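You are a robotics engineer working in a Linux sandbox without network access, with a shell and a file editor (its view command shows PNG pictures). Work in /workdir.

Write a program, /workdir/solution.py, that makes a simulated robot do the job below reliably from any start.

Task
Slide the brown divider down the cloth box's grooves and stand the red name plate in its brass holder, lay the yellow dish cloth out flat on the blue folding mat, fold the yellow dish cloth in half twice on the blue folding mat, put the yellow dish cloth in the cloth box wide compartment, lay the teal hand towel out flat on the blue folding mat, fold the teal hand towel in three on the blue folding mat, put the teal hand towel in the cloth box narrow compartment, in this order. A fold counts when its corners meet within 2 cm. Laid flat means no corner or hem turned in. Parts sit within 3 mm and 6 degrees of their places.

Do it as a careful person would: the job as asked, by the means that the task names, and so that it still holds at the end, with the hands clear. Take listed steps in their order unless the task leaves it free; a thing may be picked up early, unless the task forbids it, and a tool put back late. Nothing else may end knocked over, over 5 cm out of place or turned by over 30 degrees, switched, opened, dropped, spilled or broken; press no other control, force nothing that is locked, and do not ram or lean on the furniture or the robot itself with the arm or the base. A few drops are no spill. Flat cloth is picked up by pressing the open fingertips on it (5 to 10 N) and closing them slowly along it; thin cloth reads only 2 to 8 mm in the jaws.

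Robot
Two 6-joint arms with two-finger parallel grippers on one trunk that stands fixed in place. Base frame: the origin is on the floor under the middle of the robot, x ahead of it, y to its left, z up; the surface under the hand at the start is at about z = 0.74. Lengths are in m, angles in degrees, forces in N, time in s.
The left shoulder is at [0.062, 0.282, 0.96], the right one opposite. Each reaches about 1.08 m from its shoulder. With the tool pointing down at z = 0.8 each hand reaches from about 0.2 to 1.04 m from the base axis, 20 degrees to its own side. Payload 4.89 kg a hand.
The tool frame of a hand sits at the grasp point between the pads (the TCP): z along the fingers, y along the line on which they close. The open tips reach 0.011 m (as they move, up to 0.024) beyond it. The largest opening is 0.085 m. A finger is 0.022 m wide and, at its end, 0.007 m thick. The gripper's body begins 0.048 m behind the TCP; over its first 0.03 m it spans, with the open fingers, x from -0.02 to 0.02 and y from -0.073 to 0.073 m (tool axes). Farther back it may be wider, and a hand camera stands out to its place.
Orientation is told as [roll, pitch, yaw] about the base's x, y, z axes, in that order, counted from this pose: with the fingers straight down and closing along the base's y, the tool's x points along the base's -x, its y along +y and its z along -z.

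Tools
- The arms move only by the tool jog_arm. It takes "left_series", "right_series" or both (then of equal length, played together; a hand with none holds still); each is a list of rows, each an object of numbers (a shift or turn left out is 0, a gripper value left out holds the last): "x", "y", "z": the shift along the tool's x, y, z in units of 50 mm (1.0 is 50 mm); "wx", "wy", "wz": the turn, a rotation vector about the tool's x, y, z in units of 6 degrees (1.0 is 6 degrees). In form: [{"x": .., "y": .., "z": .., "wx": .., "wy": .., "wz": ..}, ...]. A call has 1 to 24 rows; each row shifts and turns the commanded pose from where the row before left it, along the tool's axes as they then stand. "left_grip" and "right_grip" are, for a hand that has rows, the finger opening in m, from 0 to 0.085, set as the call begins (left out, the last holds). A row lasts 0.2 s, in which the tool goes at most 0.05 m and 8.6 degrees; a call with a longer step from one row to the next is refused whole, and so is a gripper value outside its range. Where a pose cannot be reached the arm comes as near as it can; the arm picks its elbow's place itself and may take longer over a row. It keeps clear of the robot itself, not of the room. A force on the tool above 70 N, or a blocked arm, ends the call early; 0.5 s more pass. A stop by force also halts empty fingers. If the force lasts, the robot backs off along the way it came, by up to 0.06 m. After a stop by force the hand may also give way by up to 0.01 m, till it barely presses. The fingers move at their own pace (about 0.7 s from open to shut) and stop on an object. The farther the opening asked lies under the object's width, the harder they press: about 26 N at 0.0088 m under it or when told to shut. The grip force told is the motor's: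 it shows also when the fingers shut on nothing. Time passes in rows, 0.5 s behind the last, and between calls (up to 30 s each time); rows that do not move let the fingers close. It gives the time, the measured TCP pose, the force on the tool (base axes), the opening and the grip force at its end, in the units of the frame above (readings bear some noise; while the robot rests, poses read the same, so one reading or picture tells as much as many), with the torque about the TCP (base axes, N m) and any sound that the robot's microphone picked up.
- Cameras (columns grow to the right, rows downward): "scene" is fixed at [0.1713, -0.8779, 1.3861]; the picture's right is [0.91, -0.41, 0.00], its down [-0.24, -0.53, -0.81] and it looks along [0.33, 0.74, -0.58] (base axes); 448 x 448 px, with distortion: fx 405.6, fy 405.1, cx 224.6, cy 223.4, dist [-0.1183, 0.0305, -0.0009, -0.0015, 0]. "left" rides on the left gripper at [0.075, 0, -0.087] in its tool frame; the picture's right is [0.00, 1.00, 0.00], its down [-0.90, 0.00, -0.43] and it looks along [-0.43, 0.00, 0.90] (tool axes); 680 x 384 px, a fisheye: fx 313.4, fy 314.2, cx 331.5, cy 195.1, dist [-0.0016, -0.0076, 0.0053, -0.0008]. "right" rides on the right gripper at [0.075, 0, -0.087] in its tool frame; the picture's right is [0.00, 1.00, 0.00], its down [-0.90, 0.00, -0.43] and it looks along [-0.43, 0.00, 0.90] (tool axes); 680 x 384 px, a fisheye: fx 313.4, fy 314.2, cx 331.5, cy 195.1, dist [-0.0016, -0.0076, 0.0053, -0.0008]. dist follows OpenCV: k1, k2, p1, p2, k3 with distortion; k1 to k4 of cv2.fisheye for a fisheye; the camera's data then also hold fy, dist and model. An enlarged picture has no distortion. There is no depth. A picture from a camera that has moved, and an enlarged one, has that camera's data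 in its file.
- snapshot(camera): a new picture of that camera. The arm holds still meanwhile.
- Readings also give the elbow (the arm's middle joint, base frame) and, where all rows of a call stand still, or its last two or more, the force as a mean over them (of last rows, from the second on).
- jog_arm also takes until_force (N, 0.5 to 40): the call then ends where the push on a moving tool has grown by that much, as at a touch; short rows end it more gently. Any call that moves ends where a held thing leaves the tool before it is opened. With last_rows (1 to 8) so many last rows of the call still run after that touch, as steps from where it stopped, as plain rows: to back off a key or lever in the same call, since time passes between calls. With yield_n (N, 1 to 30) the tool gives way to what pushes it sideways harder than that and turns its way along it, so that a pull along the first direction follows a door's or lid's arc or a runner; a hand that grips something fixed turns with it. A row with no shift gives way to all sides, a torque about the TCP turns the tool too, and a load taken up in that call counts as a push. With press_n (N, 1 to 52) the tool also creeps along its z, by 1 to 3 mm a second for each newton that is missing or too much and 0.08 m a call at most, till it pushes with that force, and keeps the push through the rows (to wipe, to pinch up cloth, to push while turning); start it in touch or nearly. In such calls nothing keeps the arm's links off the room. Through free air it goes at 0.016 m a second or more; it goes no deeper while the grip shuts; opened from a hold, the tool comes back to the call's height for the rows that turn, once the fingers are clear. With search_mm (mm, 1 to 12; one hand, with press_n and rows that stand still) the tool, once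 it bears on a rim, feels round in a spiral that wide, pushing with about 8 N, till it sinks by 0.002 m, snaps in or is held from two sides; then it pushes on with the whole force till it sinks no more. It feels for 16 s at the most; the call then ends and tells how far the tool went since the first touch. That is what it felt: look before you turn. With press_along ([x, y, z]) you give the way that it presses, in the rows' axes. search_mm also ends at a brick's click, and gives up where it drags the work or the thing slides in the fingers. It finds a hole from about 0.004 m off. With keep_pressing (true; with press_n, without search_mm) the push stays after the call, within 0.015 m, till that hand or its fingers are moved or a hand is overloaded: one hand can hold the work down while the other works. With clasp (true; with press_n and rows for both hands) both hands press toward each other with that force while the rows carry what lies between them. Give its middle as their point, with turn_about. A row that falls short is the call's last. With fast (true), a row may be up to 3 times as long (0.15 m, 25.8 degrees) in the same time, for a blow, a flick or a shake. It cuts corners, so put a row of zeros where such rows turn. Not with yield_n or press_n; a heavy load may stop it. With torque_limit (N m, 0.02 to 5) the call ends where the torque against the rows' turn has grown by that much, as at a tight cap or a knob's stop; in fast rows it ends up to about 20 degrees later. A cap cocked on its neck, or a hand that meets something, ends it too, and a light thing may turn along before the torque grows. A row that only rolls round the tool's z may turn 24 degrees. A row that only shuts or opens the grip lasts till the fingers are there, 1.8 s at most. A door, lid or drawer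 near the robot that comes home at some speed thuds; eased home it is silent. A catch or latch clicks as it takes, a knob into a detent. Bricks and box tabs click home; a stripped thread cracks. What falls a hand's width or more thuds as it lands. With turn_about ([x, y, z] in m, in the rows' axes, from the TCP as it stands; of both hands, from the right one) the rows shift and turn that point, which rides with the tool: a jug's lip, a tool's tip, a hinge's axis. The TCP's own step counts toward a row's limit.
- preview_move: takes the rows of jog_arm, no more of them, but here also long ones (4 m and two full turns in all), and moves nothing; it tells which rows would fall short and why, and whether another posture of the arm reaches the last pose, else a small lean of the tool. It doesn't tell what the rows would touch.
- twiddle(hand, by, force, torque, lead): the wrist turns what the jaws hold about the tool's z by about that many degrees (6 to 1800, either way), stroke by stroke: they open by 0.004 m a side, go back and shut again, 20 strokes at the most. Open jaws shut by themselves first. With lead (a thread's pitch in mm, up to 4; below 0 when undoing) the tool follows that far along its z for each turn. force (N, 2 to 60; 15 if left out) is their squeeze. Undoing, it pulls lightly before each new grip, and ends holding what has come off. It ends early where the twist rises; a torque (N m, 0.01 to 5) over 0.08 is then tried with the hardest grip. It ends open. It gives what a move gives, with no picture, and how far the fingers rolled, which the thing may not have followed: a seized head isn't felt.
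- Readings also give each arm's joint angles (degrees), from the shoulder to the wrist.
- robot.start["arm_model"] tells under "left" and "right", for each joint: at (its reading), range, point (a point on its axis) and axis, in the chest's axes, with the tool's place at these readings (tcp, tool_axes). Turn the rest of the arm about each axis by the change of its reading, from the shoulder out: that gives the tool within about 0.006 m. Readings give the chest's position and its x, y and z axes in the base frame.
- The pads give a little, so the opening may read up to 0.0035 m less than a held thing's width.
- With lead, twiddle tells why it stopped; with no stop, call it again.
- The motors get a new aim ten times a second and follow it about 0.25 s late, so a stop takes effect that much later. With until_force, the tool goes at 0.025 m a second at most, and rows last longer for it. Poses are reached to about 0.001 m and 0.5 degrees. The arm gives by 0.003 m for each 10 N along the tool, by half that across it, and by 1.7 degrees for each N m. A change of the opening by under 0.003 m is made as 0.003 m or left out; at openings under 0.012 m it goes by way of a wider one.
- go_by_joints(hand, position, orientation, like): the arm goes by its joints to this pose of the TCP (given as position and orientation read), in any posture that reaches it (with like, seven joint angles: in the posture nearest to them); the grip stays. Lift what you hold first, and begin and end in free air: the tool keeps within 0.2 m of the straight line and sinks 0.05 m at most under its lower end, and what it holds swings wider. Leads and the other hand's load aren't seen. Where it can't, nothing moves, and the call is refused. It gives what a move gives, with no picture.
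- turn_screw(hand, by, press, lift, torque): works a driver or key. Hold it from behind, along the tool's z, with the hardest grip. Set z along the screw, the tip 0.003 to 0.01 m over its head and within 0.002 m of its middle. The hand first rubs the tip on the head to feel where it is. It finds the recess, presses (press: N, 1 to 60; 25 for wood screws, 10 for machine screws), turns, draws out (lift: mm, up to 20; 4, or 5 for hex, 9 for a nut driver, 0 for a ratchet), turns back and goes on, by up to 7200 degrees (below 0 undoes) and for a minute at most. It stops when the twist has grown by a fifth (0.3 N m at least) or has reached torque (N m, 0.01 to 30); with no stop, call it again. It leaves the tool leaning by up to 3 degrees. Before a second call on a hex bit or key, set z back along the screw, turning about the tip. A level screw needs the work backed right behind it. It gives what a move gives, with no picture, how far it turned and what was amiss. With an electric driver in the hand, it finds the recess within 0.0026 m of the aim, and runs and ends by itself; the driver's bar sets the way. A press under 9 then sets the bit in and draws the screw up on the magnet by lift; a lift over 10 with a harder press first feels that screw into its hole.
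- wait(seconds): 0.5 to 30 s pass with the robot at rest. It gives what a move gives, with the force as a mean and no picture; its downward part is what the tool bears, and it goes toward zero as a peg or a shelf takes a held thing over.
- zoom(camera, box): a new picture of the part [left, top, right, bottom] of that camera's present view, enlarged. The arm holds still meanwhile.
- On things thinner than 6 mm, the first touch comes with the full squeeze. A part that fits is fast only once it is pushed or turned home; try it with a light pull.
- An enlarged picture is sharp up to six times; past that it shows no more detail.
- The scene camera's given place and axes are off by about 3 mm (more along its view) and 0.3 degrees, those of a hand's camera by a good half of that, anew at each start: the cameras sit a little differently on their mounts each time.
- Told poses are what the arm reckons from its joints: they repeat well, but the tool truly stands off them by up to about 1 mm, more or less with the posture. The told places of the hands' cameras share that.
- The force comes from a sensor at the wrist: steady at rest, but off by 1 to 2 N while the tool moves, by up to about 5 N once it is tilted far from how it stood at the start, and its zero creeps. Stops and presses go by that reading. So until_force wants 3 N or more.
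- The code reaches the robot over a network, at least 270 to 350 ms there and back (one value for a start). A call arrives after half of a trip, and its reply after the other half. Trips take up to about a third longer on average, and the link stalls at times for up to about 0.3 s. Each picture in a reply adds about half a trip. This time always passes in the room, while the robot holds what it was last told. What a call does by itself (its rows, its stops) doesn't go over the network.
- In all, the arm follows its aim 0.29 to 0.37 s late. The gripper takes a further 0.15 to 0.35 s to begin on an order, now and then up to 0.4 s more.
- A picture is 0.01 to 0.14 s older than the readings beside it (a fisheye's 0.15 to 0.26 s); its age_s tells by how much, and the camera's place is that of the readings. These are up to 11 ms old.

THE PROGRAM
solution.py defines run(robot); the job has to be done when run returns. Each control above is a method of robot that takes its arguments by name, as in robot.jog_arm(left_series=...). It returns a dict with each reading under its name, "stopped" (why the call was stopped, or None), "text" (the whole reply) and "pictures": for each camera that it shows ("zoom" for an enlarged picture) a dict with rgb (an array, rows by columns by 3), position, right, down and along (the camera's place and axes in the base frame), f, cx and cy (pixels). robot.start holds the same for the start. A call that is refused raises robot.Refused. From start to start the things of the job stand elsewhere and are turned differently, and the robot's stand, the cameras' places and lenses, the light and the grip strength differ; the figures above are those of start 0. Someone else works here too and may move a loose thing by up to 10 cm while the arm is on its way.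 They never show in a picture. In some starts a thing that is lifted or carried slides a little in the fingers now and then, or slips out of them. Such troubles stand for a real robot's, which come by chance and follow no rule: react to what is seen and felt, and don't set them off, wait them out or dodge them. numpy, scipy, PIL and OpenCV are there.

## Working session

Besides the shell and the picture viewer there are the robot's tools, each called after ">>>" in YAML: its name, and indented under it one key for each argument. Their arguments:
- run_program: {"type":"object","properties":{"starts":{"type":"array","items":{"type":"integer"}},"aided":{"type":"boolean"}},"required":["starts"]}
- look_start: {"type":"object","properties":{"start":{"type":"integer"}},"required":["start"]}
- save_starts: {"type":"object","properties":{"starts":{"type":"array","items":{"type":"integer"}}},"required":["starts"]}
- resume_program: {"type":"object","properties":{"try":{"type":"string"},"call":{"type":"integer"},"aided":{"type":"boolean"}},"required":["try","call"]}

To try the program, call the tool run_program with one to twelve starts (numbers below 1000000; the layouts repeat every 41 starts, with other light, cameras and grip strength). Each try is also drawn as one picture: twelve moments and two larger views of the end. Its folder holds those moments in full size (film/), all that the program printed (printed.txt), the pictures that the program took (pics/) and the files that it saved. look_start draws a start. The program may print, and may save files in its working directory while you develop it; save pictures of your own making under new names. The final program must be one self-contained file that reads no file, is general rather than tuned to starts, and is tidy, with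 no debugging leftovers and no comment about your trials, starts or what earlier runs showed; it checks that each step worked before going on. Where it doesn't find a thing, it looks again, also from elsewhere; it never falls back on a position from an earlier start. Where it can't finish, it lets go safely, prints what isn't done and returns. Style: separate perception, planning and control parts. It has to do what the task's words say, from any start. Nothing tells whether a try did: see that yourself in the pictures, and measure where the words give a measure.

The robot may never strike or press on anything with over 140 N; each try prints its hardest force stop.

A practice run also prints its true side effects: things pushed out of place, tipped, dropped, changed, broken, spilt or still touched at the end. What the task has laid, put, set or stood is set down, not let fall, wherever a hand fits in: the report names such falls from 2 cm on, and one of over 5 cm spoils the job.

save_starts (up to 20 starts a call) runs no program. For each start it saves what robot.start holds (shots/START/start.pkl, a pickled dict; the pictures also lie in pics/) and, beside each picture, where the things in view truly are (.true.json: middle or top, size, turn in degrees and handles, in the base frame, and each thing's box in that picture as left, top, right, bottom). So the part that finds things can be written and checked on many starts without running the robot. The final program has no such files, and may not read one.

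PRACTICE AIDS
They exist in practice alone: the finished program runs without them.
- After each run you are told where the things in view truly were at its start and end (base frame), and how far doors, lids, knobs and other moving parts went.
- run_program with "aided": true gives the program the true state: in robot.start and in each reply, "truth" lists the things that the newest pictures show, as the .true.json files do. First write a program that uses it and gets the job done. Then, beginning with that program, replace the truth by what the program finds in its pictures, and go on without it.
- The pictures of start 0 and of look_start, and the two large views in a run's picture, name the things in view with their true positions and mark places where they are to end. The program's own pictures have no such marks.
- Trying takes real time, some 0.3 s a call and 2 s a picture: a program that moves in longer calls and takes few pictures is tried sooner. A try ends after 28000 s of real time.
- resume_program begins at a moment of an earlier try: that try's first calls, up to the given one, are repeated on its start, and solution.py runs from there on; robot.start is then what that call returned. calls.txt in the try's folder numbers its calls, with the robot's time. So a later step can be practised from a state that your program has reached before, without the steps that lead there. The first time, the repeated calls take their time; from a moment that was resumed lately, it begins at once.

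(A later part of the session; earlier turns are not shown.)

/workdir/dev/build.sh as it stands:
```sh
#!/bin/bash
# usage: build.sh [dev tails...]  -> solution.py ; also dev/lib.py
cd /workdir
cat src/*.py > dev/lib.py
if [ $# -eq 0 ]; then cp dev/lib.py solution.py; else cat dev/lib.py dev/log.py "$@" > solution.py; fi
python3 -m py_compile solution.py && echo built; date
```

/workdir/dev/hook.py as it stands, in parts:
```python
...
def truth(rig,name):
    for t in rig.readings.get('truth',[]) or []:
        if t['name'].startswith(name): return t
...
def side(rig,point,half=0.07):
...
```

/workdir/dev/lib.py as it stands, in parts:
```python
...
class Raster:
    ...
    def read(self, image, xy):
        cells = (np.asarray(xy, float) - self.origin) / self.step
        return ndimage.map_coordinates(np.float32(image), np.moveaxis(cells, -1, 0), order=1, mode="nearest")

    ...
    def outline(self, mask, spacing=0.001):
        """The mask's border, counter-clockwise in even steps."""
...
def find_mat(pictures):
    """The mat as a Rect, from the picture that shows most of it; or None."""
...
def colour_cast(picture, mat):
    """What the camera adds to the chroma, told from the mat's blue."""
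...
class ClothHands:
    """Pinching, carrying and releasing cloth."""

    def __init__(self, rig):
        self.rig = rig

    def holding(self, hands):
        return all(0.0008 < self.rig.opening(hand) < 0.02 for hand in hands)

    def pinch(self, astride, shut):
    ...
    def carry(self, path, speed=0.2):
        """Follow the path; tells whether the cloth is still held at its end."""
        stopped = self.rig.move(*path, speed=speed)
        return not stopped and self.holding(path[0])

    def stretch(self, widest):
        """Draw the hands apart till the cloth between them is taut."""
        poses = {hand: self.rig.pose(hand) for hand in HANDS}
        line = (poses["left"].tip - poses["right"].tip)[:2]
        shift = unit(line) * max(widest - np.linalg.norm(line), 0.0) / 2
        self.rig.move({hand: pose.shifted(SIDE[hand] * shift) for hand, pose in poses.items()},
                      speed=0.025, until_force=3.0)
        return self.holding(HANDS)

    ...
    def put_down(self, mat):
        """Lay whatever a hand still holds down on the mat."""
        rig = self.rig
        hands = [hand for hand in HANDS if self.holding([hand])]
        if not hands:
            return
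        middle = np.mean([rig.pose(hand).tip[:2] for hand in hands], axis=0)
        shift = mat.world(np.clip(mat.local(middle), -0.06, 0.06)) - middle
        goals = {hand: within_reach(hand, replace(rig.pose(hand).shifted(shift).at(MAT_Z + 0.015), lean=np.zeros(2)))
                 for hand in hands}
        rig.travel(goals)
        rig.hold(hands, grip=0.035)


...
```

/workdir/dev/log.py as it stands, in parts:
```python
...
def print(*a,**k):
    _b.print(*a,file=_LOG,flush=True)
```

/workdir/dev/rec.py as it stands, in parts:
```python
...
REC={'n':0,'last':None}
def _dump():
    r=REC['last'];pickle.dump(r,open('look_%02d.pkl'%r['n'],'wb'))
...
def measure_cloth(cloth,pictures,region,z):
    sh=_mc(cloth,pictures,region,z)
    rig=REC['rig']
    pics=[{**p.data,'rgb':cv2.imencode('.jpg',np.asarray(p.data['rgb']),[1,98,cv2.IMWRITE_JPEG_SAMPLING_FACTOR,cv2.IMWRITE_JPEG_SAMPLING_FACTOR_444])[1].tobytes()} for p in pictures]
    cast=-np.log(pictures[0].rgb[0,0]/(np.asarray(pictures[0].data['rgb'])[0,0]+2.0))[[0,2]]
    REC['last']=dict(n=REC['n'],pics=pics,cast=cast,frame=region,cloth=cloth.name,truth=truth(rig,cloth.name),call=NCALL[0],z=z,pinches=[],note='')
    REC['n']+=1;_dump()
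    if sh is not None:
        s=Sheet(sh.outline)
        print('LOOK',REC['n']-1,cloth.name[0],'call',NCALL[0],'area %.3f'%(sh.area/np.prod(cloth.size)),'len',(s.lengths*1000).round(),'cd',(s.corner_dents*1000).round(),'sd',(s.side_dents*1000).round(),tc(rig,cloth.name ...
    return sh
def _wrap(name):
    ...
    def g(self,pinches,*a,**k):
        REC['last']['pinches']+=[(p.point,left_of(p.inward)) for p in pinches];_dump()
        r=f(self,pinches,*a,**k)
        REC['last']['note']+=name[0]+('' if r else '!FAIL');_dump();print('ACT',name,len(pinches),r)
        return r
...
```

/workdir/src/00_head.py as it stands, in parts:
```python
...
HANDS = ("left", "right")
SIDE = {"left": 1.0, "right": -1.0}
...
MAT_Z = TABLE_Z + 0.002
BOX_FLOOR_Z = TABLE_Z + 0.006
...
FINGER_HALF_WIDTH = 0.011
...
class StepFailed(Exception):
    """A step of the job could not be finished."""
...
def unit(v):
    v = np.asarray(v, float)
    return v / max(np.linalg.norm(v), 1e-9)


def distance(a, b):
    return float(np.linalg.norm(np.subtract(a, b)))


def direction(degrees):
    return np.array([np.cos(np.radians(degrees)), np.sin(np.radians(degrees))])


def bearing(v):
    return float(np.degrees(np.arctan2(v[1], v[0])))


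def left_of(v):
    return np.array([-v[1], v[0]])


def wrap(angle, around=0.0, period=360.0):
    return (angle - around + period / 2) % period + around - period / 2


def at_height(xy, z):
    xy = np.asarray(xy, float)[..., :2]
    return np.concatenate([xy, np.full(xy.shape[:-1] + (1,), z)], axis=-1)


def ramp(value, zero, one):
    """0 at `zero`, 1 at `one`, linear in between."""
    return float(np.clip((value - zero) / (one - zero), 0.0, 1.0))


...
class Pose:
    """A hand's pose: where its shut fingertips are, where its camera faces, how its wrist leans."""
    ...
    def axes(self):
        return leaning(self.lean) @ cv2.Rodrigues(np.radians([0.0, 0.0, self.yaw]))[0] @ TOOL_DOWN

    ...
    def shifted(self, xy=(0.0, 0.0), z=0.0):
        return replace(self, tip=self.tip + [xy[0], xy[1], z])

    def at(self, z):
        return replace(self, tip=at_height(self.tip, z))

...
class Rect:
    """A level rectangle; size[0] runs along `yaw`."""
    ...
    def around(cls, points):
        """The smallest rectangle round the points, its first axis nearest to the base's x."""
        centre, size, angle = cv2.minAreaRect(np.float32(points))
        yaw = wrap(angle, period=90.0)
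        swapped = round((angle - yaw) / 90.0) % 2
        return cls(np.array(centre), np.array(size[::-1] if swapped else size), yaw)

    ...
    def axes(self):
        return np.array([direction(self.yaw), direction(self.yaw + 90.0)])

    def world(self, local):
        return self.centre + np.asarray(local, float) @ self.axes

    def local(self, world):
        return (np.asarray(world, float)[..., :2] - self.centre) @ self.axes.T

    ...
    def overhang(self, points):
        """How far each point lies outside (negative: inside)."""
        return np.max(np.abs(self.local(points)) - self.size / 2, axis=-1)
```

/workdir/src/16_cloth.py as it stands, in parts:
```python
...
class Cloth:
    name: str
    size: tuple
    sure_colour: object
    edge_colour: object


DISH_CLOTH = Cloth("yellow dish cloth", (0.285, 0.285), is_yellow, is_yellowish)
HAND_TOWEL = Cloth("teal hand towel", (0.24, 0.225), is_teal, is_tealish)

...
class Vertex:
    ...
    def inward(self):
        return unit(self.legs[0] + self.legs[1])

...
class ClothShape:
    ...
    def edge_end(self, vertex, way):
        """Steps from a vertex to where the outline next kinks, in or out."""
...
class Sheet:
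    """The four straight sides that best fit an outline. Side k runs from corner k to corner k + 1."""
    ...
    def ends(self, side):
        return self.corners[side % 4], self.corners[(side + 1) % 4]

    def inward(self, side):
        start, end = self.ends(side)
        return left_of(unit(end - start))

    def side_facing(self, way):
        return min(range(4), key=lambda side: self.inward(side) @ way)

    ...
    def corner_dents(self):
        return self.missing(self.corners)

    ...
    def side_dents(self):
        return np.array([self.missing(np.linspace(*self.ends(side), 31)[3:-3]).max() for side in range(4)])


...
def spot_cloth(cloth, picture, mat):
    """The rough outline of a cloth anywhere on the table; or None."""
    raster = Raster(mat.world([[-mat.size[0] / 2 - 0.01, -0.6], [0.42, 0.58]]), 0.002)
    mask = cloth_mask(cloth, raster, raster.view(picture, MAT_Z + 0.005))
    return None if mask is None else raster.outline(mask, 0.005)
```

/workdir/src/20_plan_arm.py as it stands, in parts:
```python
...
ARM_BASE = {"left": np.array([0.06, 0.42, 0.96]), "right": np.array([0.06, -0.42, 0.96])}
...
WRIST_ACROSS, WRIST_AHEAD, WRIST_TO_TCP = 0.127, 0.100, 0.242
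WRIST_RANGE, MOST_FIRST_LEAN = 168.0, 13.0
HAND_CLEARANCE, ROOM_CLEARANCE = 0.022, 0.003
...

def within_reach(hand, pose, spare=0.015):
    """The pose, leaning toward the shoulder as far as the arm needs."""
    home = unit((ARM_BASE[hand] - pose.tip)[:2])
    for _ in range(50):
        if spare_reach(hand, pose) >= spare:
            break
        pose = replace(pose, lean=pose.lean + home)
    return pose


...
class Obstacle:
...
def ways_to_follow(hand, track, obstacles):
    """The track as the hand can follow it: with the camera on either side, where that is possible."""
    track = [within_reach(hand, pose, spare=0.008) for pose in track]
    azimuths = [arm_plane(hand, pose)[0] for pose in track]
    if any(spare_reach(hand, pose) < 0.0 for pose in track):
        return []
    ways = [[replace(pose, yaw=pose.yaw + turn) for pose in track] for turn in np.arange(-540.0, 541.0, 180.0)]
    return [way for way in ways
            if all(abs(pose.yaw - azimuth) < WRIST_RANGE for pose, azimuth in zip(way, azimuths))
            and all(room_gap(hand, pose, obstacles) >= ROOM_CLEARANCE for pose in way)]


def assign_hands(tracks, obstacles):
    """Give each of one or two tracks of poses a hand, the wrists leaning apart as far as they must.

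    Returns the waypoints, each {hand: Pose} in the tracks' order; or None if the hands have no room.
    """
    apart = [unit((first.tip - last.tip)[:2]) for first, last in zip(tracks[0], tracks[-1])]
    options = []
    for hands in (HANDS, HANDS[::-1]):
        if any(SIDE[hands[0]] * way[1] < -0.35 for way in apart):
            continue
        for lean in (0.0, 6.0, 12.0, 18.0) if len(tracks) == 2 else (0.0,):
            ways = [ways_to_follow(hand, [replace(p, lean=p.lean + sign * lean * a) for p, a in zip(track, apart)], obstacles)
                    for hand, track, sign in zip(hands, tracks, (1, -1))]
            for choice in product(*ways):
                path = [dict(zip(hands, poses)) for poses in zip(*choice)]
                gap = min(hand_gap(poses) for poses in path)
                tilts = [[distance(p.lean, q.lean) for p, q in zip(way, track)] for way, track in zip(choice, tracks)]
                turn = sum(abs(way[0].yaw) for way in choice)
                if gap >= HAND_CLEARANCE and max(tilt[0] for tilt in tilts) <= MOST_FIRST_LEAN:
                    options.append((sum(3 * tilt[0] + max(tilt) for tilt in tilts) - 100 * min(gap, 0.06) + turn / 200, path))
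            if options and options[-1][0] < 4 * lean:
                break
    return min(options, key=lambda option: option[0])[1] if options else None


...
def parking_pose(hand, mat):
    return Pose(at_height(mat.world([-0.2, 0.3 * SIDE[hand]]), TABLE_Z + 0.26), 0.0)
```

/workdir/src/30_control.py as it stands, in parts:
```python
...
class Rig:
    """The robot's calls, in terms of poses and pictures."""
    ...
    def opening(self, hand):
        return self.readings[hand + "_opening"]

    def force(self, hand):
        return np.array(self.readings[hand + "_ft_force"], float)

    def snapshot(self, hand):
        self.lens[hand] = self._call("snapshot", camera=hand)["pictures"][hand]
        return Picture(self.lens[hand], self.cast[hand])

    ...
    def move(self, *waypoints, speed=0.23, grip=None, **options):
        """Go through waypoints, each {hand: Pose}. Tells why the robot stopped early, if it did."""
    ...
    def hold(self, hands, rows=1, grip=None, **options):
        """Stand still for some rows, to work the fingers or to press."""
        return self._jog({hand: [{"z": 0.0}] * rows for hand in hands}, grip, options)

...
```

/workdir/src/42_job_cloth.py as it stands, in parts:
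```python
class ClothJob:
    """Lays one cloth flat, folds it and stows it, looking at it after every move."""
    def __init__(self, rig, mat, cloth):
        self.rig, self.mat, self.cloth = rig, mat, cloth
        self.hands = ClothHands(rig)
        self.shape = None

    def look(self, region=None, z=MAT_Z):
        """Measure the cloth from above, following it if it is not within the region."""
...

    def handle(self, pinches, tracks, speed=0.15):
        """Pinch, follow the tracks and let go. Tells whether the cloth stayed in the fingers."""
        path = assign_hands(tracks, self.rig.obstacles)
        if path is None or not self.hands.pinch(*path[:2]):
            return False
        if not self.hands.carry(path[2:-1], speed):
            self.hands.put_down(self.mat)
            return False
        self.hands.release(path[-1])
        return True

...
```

View /tmp/m.png

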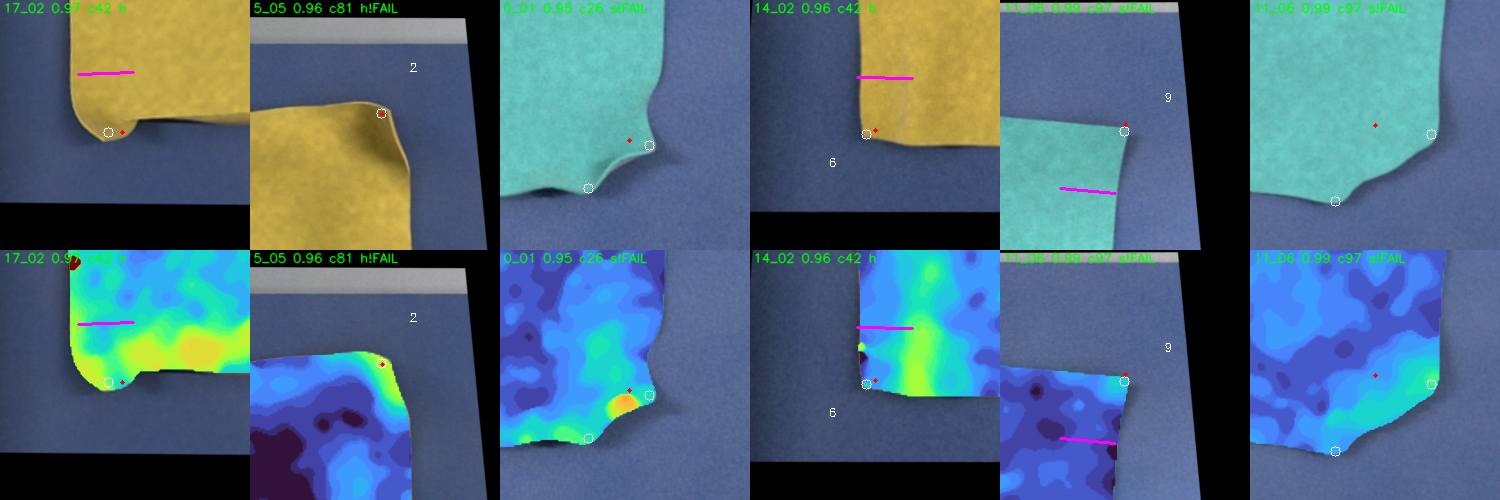

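```bash
cd /workdir && cp -r src dev/src_v1 && python3 - <<'E'
import re
p='src/16_cloth.py';s=open(p).read()
s=s.replace('''    size: tuple
''','''    side: float
''').replace('(0.285, 0.285)','0.284').replace('(0.24, 0.225)','0.245')
open(p,'w').write(s)
p='src/20_plan_arm.py';s=open(p).read()
s=s.replace('''def within_reach(hand, pose, spare=0.015):
    """The pose, leaning toward the shoulder as far as the arm needs."""
    home = unit((ARM_BASE[hand] - pose.tip)[:2])
''','''def sideways(pose, way):
    """The part of a level vector along which the hand can lean with both fingertips staying level."""
    return direction(pose.yaw) * np.clip(2.0 * direction(pose.yaw) @ way, -1.0, 1.0)


def within_reach(hand, pose, spare=0.015, level=False):
    """The pose, leaning toward the shoulder as far as the arm needs."""
    home = unit((ARM_BASE[hand] - pose.tip)[:2])
    home = sideways(pose, home) if level else home
''')
s=s.replace('''    track = [within_reach(hand, pose, spare=0.008) for pose in track]
''','''    track = [within_reach(hand, pose, spare=0.008, level=pose is track[0]) for pose in track]
''')
s=s.replace('''            ways = [ways_to_follow(hand, [replace(p, lean=p.lean + sign * lean * a) for p, a in zip(track, apart)], obstacles)
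''','''            ways = [ways_to_follow(hand, [replace(p, lean=p.lean + lean * sideways(p, sign * a))
                                          for p, a in zip(track, apart)], obstacles)
''')
s=s.replace('WRIST_RANGE, MOST_FIRST_LEAN = 168.0, 13.0','WRIST_RANGE, MOST_FIRST_LEAN = 168.0, 19.0')
open(p,'w').write(s)
E
cat > src/26_plan_cloth.py <<'E'
# =============================================================================
# Planning: cloth
# =============================================================================

LAYER = 0.0013                        # thickness of one layer of cloth
FINGERTIP = 0.007                     # thickness of a finger's end
PINCH_OPENING, RELEASE_OPENING = 0.030, 0.022
HEM_DEPTH = PINCH_OPENING / 2 + FINGERTIP + 0.002
SIDE_INSET = FINGER_HALF_WIDTH + 0.003
LEAST_PINCH_GAP = 0.10


@dataclass
class Pinch:
    """Both fingertips stand on the cloth, and gather a ridge at `point` as they shut along `across`."""
    point: np.ndarray
    across: np.ndarray
    opening: float = PINCH_OPENING
    layers: int = 1

    @property
    def yaw(self):
        return bearing(self.across) + 90.0

    @property
    def pose(self):
        return Pose(at_height(self.point, MAT_Z + self.layers * LAYER), self.yaw, opening=self.opening)

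    def held(self, xy, height, turn=0.0, lean=(0.0, 0.0)):
        return Pose(at_height(xy, MAT_Z + height), self.yaw + turn, np.array(lean))


def vertex_pinch(vertex, toward):
    """A pinch at a vertex, across the leg that points most nearly toward a place."""
    if vertex.angle > 125.0:
        return Pinch(vertex.point + (HEM_DEPTH + 0.002) * vertex.inward, vertex.inward)
    way = int(np.argmax([leg @ (toward - vertex.point) for leg in vertex.legs]))
    inset = SIDE_INSET + 0.02 * ramp(vertex.angle, 85.0, 45.0)
    across = left_of(vertex.legs[way]) * (1, -1)[way]
    return Pinch(vertex.point + inset * vertex.legs[way] + HEM_DEPTH * across, across)


def opening_pairs(cloth, shape):
    """Pairs of pinches by which the lifted cloth should fall more open, as (merit, pinches)."""
    options = []
    count = len(shape.outline)
    for vertex, way in product(shape.vertices, (1, -1)):
        steps = shape.edge_end(vertex, way)
        end = (vertex.index + way * steps) % count
        rim = shape.rim.take(vertex.index + way * np.arange(min(steps, 80)), mode="wrap")
        hem = vertex.cornerness * (0.4 + 0.6 * ramp(np.median(rim), 0.014, 0.006))
        length = distance(vertex.point, shape.outline[end])
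        if length > cloth.side + 0.015:
            continue
        mates = [v for v in shape.vertices if abs(wrap(v.index - end, period=count)) < 8]
        if mates:
            merit = hem * (1.0 + 2.0 * ramp(length, 0.1, cloth.side) + mates[0].cornerness)
            mate = vertex_pinch(mates[0], vertex.point)
        else:
            end = (end - way * 20) % count
            merit = hem * (1.0 + 2.0 * ramp(length - 0.02, 0.1, cloth.side))
            mate = Pinch(shape.outline[end] + HEM_DEPTH * shape.inward[end], shape.inward[end])
        options.append((merit, [vertex_pinch(vertex, shape.outline[end]), mate]))
    for first, second in combinations(shape.vertices, 2):
        length = distance(first.point, second.point)
        merit = sum(0.4 * v.cornerness + 0.15 * ramp(v.blunt, 0.005, 0.002) for v in (first, second))
        merit += 0.4 * ramp(length, 0.1, 0.3)
        if length < cloth.side + 0.015:
            merit += 1.2 * first.cornerness * second.cornerness
        options.append((merit, [vertex_pinch(first, second.point), vertex_pinch(second, first.point)]))
    return options


def hem_pairs(cloth, shape):
    """Pairs of pinches at the ends of each side of a cloth that lies mostly open, as (merit, pinches)."""
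    corners = [min(shape.vertices, key=lambda v: distance(v.point, corner) - 0.03 * v.cornerness + 4 * v.blunt)
               for corner in shape.bounds.corners()]
    options = []
    for first, second in zip(corners, corners[1:] + corners[:1]):
        merit = 3.0 * ramp(distance(first.point, second.point), 0.7 * cloth.side, 0.97 * cloth.side)
        merit += first.cornerness + second.cornerness + 0.3 * abs(unit(first.point - second.point)[1])
        options.append((merit, [vertex_pinch(first, second.point), vertex_pinch(second, first.point)]))
    return options


def lifting_options(cloth, shape):
    """Sets of one or two pinches to lift a cloth by and lay it down more open, the most promising first."""
    mostly_open = shape.area > 0.66 * cloth.side ** 2
    pairs = (hem_pairs if mostly_open else opening_pairs)(cloth, shape)
    options = [(merit, pinches) for merit, pinches in pairs
               if distance(pinches[0].point, pinches[1].point) >= LEAST_PINCH_GAP]
    options += [(0.5 * vertex.cornerness + 0.1 * ramp(vertex.blunt, 0.005, 0.002), [vertex_pinch(vertex, shape.centre)])
                for vertex in shape.vertices]
    return [pinches for _, pinches in sorted(options, key=lambda option: -option[0])]


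def dragging_track(cloth, pinch, site):
    """Let the cloth hang from one pinch, then draw it out across the site."""
    places = [(pinch.point, 0.18), (site.world([-0.06, 0.19]), 1.27 * cloth.side), (site.world([-0.02, -0.11]), 0.012)]
    return [pinch.pose] + [pinch.held(xy, height) for xy, height in places]


def hanging_tracks(cloth, pinches, site):
    """Lift the cloth by two pinches till it hangs over the site, the hands side by side."""
    line = pinches[0].point - pinches[1].point
    middle = pinches[1].point + line / 2
    turn = wrap(site.yaw + 90.0 - bearing(line), period=180.0)
    height = cloth.side + 0.02
    tracks = []
    for pinch, sign in zip(pinches, (1, -1)):
        twist = turn + wrap(bearing(line) - pinch.yaw, period=180.0)
        track = [pinch.pose]
        for share, z in ((0.0, 0.08), (0.25, 0.2), (0.5, height), (0.75, height), (1.0, height)):
            xy = middle + share * (site.world([-0.03, 0.0]) - middle)
            xy = xy + sign * np.linalg.norm(line) / 2 * direction(bearing(line) + share * turn)
            track.append(pinch.held(xy, z, share * twist))
        tracks.append(track)
    return tracks


def laying_path(cloth, hanging, site, way):
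    """From hanging taut between the hands, draw the cloth down onto the site, away from the robot if way is 1.

    The last step goes a little backward, so that the hem beyond the pinches lands pointing outward.
    """
    gap = distance(hanging["left"].tip, hanging["right"].tip) - 0.003
    middle = max(0.0, gap / 2 - 0.135)
    end = cloth.side / 2 - HEM_DEPTH - 0.035
    profile = ((-0.19, cloth.side), (-0.18, cloth.side - 0.06), (end - 0.03, 0.035), (end + 0.014, 0.018), (end, 0.005))
    return [{hand: within_reach(hand, replace(pose, tip=at_height(site.world([way * x, middle + SIDE[hand] * gap / 2]),
                                                                  MAT_Z + z)), spare=0.008)
             for hand, pose in hanging.items()} for x, z in profile]


def crease_pinches(sheet, side, share, layers, opening=PINCH_OPENING):
    """Pinches at both ends of the line that runs along a side, that share of the way to the opposite one."""
    near, far = np.array(sheet.ends(side)), np.array(sheet.ends(side + 2))[::-1]
    start, end = near + share * (far - near)
    along = unit(end - start)
    return [Pinch(point, left_of(along), opening, layers) for point in (start + SIDE_INSET * along, end - SIDE_INSET * along)]


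def landing_profile(length, ridge):
    """Places (ahead of the middle of where it is to lie, height, lean) that lay a hanging fold down."""
    hang = length - ridge
    end = length / 2 - ridge
    return [(end - hang - 0.05, hang + 0.025, 0.0), (end - hang - 0.035, hang + 0.002, 0.0),
            (end - hang + 0.005, hang - 0.02, 5.0), (end - 0.02, 0.022, 25.0), (end, 0.011, 30.0)]


def halving(sheet, side, layers, goal, opening=PINCH_OPENING):
    """Lift the cloth by its middle line so that the halves hang together, and lay it down, that side trailing."""
    pinches = crease_pinches(sheet, side, 0.5, layers, opening)
    length = (sheet.lengths[side - 1] + sheet.lengths[(side + 1) % 4]) / 4
    middle = (pinches[0].point + pinches[1].point) / 2
    turn = wrap(goal.yaw - bearing(pinches[0].across), period=90.0)
    way = direction(bearing(pinches[0].across) + turn)
    tracks = []
    for pinch, sign in zip(pinches, (1, -1)):
        base = goal.centre + sign * distance(pinch.point, middle) * left_of(way)
        tracks.append([pinch.pose, pinch.held(pinch.point, length + 0.015)]
                      + [pinch.held(base + x * way, z, turn, lean * way) for x, z, lean in landing_profile(length, opening / 2)])
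    return pinches, tracks, way


def pleating(sheet, side):
    """Lift the line a third in from a side and lay it on the opposite hem, which folds the cloth in three."""
    pinches = crease_pinches(sheet, side, 1 / 3, 1)
    tracks = []
    for pinch, hem in zip(pinches, crease_pinches(sheet, side, 1.0, 1)):
        way = pinch.across
        travel = hem.point - pinch.opening * way - pinch.point
        arc = [((1 - direction(a)[0]) / 2, direction(a)[1]) for a in np.linspace(0.0, 180.0, 9)[1:]]
        tracks.append([pinch.pose] + [pinch.held(pinch.point + share * travel, 0.036 * rise + 0.012 * share, 0.0, 30.0 * share * way)
                                      for share, rise in arc])
    return pinches, tracks, pinches[0].across


E
cat > src/32_cloth_hands.py <<'E'
PINCH_FORCE, SMOOTHING_FORCE = 7.0, 3.0


class ClothHands:
    """Pinching, carrying and releasing cloth."""

    def __init__(self, rig):
        self.rig = rig

    def holding(self, hands):
        return all(0.0008 < self.rig.opening(hand) < 0.02 for hand in hands)

    def bear_down(self, hands, force):
        for rows in (5, 3, 3, 3):
            self.rig.hold(hands, rows=rows, press_n=force)
            if all(self.rig.force(hand)[2] > 0.6 * force for hand in hands):
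                return

    def pinch(self, poses, force=PINCH_FORCE):
        """Press the open fingers on the cloth and shut them."""
        rig = self.rig
        above = {hand: pose.shifted(z=0.005) for hand, pose in poses.items()}
        if not rig.travel(above, grip={hand: pose.opening for hand, pose in poses.items()}):
            return False
        self.bear_down(poses, force)
        rig.hold(poses, rows=2, grip=0.0, press_n=force)
        if self.holding(poses):
            return True
        rig.hold(poses, rows=2, grip={hand: pose.opening for hand, pose in poses.items()}, press_n=SMOOTHING_FORCE)
        return False

    def carry(self, path, speed=0.2):
        """Follow the path; tells whether the cloth is still held at its end."""
        stopped = self.rig.move(*path, speed=speed)
        return not stopped and self.holding(path[0])

    def stretch(self, widest):
        """Draw the hands apart till the cloth between them is taut."""
        poses = {hand: self.rig.pose(hand) for hand in HANDS}
        line = (poses["left"].tip - poses["right"].tip)[:2]
        shift = unit(line) * max(widest - np.linalg.norm(line), 0.0) / 2
        self.rig.move({hand: pose.shifted(SIDE[hand] * shift) for hand, pose in poses.items()},
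                      speed=0.025, until_force=3.0)
        return self.holding(HANDS)

    def unpinch(self, shifts):
        """Undo the pinches: open the fingers while they bear on the cloth, then draw it by the shifts."""
        rig = self.rig
        self.bear_down(shifts, SMOOTHING_FORCE)
        rig.hold(shifts, rows=2, grip=PINCH_OPENING + 0.004, press_n=SMOOTHING_FORCE)
        rig.move({hand: rig.pose(hand).shifted(shift) for hand, shift in shifts.items()}, speed=0.03, press_n=SMOOTHING_FORCE)

    def release(self, shifts):
        """Open the fingers and wipe the pinched ridge over by the shifts."""
        rig = self.rig
        rig.hold(shifts, grip={hand: rig.opening(hand) + RELEASE_OPENING for hand in shifts})
        rig.move({hand: rig.pose(hand).shifted(shift, 0.006) for hand, shift in shifts.items()}, speed=0.08)

    def put_down(self, mat):
        """Lay whatever a hand still holds down on the mat."""
        rig = self.rig
        hands = [hand for hand in HANDS if self.holding([hand])]
        if not hands:
            return
        middle = np.mean([rig.pose(hand).tip[:2] for hand in hands], axis=0)
        shift = mat.world(np.clip(mat.local(middle), -0.06, 0.06)) - middle
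        goals = {hand: within_reach(hand, replace(rig.pose(hand).shifted(shift).at(MAT_Z + 0.02), lean=np.zeros(2)))
                 for hand in hands}
        rig.travel(goals)
        rig.hold(hands, grip=0.035)


E
python3 - <<'E'
p='/workdir/src/42_job_cloth.py';s=open(p).read()
a=s.index('    def handle(')
s=s[:a]+'''    def handle(self, pinches, tracks, way, speed=0.15):
        """Pinch, follow the tracks and let go. Tells whether the cloth stayed in the fingers."""
        path = assign_hands(tracks, self.rig.obstacles)
        if path is None or not self.hands.pinch(path[0], self.force):
            return False
        if not self.hands.carry(path[1:], speed):
            self.hands.put_down(self.mat)
            return False
        self.hands.release(dict.fromkeys(path[0], 0.03 * way))
        return True

    def spread(self, pinches, path):
        hands = self.hands
        if not hands.pinch(path[0]):
            return False
        line = (path[0]["left"].tip - path[0]["right"].tip)[:2]
        way = 1.0 if sum(pinch.across for pinch in pinches) @ left_of(line) > 0 else -1.0
        if hands.carry(path[1:]) and hands.stretch(1.41 * self.cloth.side):
            laying = laying_path(self.cloth, {hand: self.rig.pose(hand) for hand in HANDS}, self.site, way)
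            if hands.carry(laying[:1]) and hands.carry(laying[1:-1], 0.17) and hands.carry(laying[-1:], 0.05):
                hands.unpinch({hand: np.array([0.035 * way, 0.003 * SIDE[hand]]) @ self.site.axes for hand in HANDS})
                return True
        hands.put_down(self.mat)
        return False

    def lift_and_lay(self, tried):
        """Lift the cloth by the most promising pinches not yet tried, and lay it down again."""
        for pinches in lifting_options(self.cloth, self.shape):
            if any(len(old) == len(pinches) and all(min(distance(p.point, q.point) for q in old) < 0.015 for p in pinches)
                   for old in tried):
                continue
            single = len(pinches) == 1
            tracks = ([dragging_track(self.cloth, pinches[0], self.site)] if single
                      else hanging_tracks(self.cloth, pinches, self.site))
            path = assign_hands(tracks, self.rig.obstacles)
            if path:
                done = self.handle(pinches, tracks, -self.site.axes[1] / 3, 0.22) if single else self.spread(pinches, path)
                return [] if done else tried + [pinches]
        raise StepFailed(f"the {self.cloth.name} offers no edge to take it by")

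    def lies_flat(self):
        sheet = Sheet(self.shape.outline)
        return (self.shape.area > 0.95 * self.cloth.side ** 2 and sheet.corner_dents.max() < 0.008
                and sheet.side_dents.max() < 0.007 and self.mat.overhang(sheet.outline).max() < 0.0)

    def flatten(self):
        tried = []
        for _ in range(7):
            if self.lies_flat():
                return
            tried = self.lift_and_lay(tried)
            self.look()
        if not self.lies_flat():
            raise StepFailed(f"the {self.cloth.name} does not lie flat")


'''
s=s.replace('''        self.shape = None
''','''        self.site = replace(mat, centre=mat.world([0.0, -0.018]))
        self.shape = None
        self.force = PINCH_FORCE
''',1)
open(p,'w').write(s)
p='/workdir/dev/rec.py';s=open(p).read()
s=s.replace('np.prod(cloth.size)','cloth.side**2').replace('p.inward','p.across')
open(p,'w').write(s)
E
cat > dev/common.py <<'E'
def setup(robot):
    rig=Rig(robot)
    rig.move({h:Pose(np.array([0.55,0.17*SIDE[h]-0.05,1.12]),0.0,np.array([3.0,0])) for h in HANDS})
    pics={h:rig.snapshot(h) for h in HANDS}
    mat=find_mat(pics.values());print(mat,truth(rig,'blue'))
    for h in HANDS: rig.cast[h]=colour_cast(pics[h],mat)
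    box=Rect(mat.world([0.0075,-0.35]),np.array([.312,.296]),0.0)
    rig.obstacles=[Obstacle(Rect(box.world(c),np.array(z),0.0),t) for c,z,t in (((0,.145),(.312,.006),.776),((0,-.145),(.312,.006),.776),((.153,0),(.006,.296),.776),((-.153,0),(.006,.296),.776),((-.0335,0),(.006,.28),.791),((.1635,0),(.006,.06),.816))]
    rig.obstacles+=[Obstacle(Rect(mat.world([0.3,0.835]),np.array([.8,.6]),0.0),2.0),Obstacle(Rect(mat.world([0.6,0]),np.array([.4,3]),0.0),2.0)]
    rig.parking={h:parking_pose(h,mat) for h in HANDS}
    return rig,mat,box
def begin(rig,mat,cloth):
    J=ClothJob(rig,mat,cloth)
    rig.travel({'left':Pose(np.array([0.55,0.12,1.12]),0.0,np.array([3.0,0]))})
    rough=spot_cloth(cloth,rig.snapshot('left'),mat)
    J.look(Rect.around(rough).corners(0.02)-[0,0.05])
    return J
def note(t):
    REC['last']['note']+=t+' ';print('NOTE',t)
E
cat > dev/t10.py <<'E'
@guarded
def run(robot):
    rig,mat,box=setup(robot)
    rnd=np.random.default_rng(int(robot.start['left_position'][0]*1e4))
    for cloth in (DISH_CLOTH,HAND_TOWEL):
        J=begin(rig,mat,cloth)
        try: J.flatten()
        except StepFailed as e: print('FAILED',e)
        near=lambda: J.look(Rect(J.site.centre,np.array([.3,.3]),0.0).corners(0.02))
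        if cloth is DISH_CLOTH:
            sheet=Sheet(J.shape.outline);note('fold1')
            J.handle(*halving(sheet,sheet.side_facing([0,1]),1,J.site));near()
            sheet=Sheet(J.shape.outline)
            J.force=rnd.choice([7.0,12.0]);op=rnd.choice([0.03,0.045]);note('fold2 F%d o%d'%(J.force,op*1000))
            J.handle(*halving(sheet,sheet.side_facing([-1,0]),2,J.site,op));near()
            comp=Rect(box.world([0.06,0]),np.array([.179,.28]),0.0)
            sheet=Sheet(J.shape.outline);k=sheet.side_facing([1,0]);note('stow')
            pinch=Pinch(np.mean(sheet.ends(k),axis=0)+0.015*sheet.inward(k),sheet.inward(k),0.05,4)
            way=np.array([0,-1.0]);turn=wrap(bearing(-way)-bearing(pinch.across))
            prof=landing_profile(0.142,0.03)
            track=[pinch.pose,pinch.held(pinch.point+0.05*pinch.across,0.09),pinch.held(pinch.point+0.05*pinch.across,0.185),pinch.held(comp.centre-0.09*way,0.185,turn)]
            track+=[pinch.held(comp.centre+(x+0.02)*way,z+0.008,turn,l*way) for x,z,l in prof]
            J.handle([pinch],[track],way)
        else:
            sheet=Sheet(J.shape.outline);note('pleat')
            J.handle(*pleating(sheet,sheet.side_facing([1,0])),speed=0.1);near()
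            comp=Rect(box.world([-0.0935,0]),np.array([.113,.28]),0.0)
            sheet=Sheet(J.shape.outline)
            J.force=rnd.choice([7.0,12.0]);op=rnd.choice([0.03,0.045]);note('stow F%d o%d'%(J.force,op*1000))
            pinches=[Pinch(np.mean(sheet.ends(k),axis=0)+(op/2+0.012)*sheet.inward(k),sheet.inward(k),op,3) for k in (sheet.side_facing([0,1]),sheet.side_facing([0,-1]))]
            line=pinches[0].point-pinches[1].point;turn=wrap(90-bearing(line));gap=np.linalg.norm(line)-op
            tracks=[[p.pose,p.held(p.point+op/2*p.across,0.1),p.held(comp.centre+[0,s*gap/2],0.1,turn),p.held(comp.centre+[0,s*gap/2],0.016,turn)] for p,s in zip(pinches,(1,-1))]
            REC['last']['pinches']+=[(p.point,left_of(p.across)) for p in pinches];_dump()
            path=assign_hands(tracks,rig.obstacles)
            H=J.hands
            rig.travel({h:p.shifted(z=0.005) for h,p in path[0].items()},grip=op)
            H.bear_down(HANDS,J.force)
            rig.move({h:rig.pose(h).shifted(op/2*p.across) for h,p in zip(path[0],pinches)},speed=0.03,press_n=J.force)
            rig.hold(HANDS,rows=2,grip=0.0,press_n=J.force)
            H.carry(path[1:2]);side(rig,at_height(sheet.centre,0.8),0.17)
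            H.carry(path[2:])
            H.unpinch({h:np.array([0,SIDE[h]*op/2]) for h in HANDS})
        J.look(comp.corners(0.02),BOX_FLOOR_Z)
E
dev/build.sh dev/hook.py dev/rec.py dev/common.py dev/t10.py
```

```text
built
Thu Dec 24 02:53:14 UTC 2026
```

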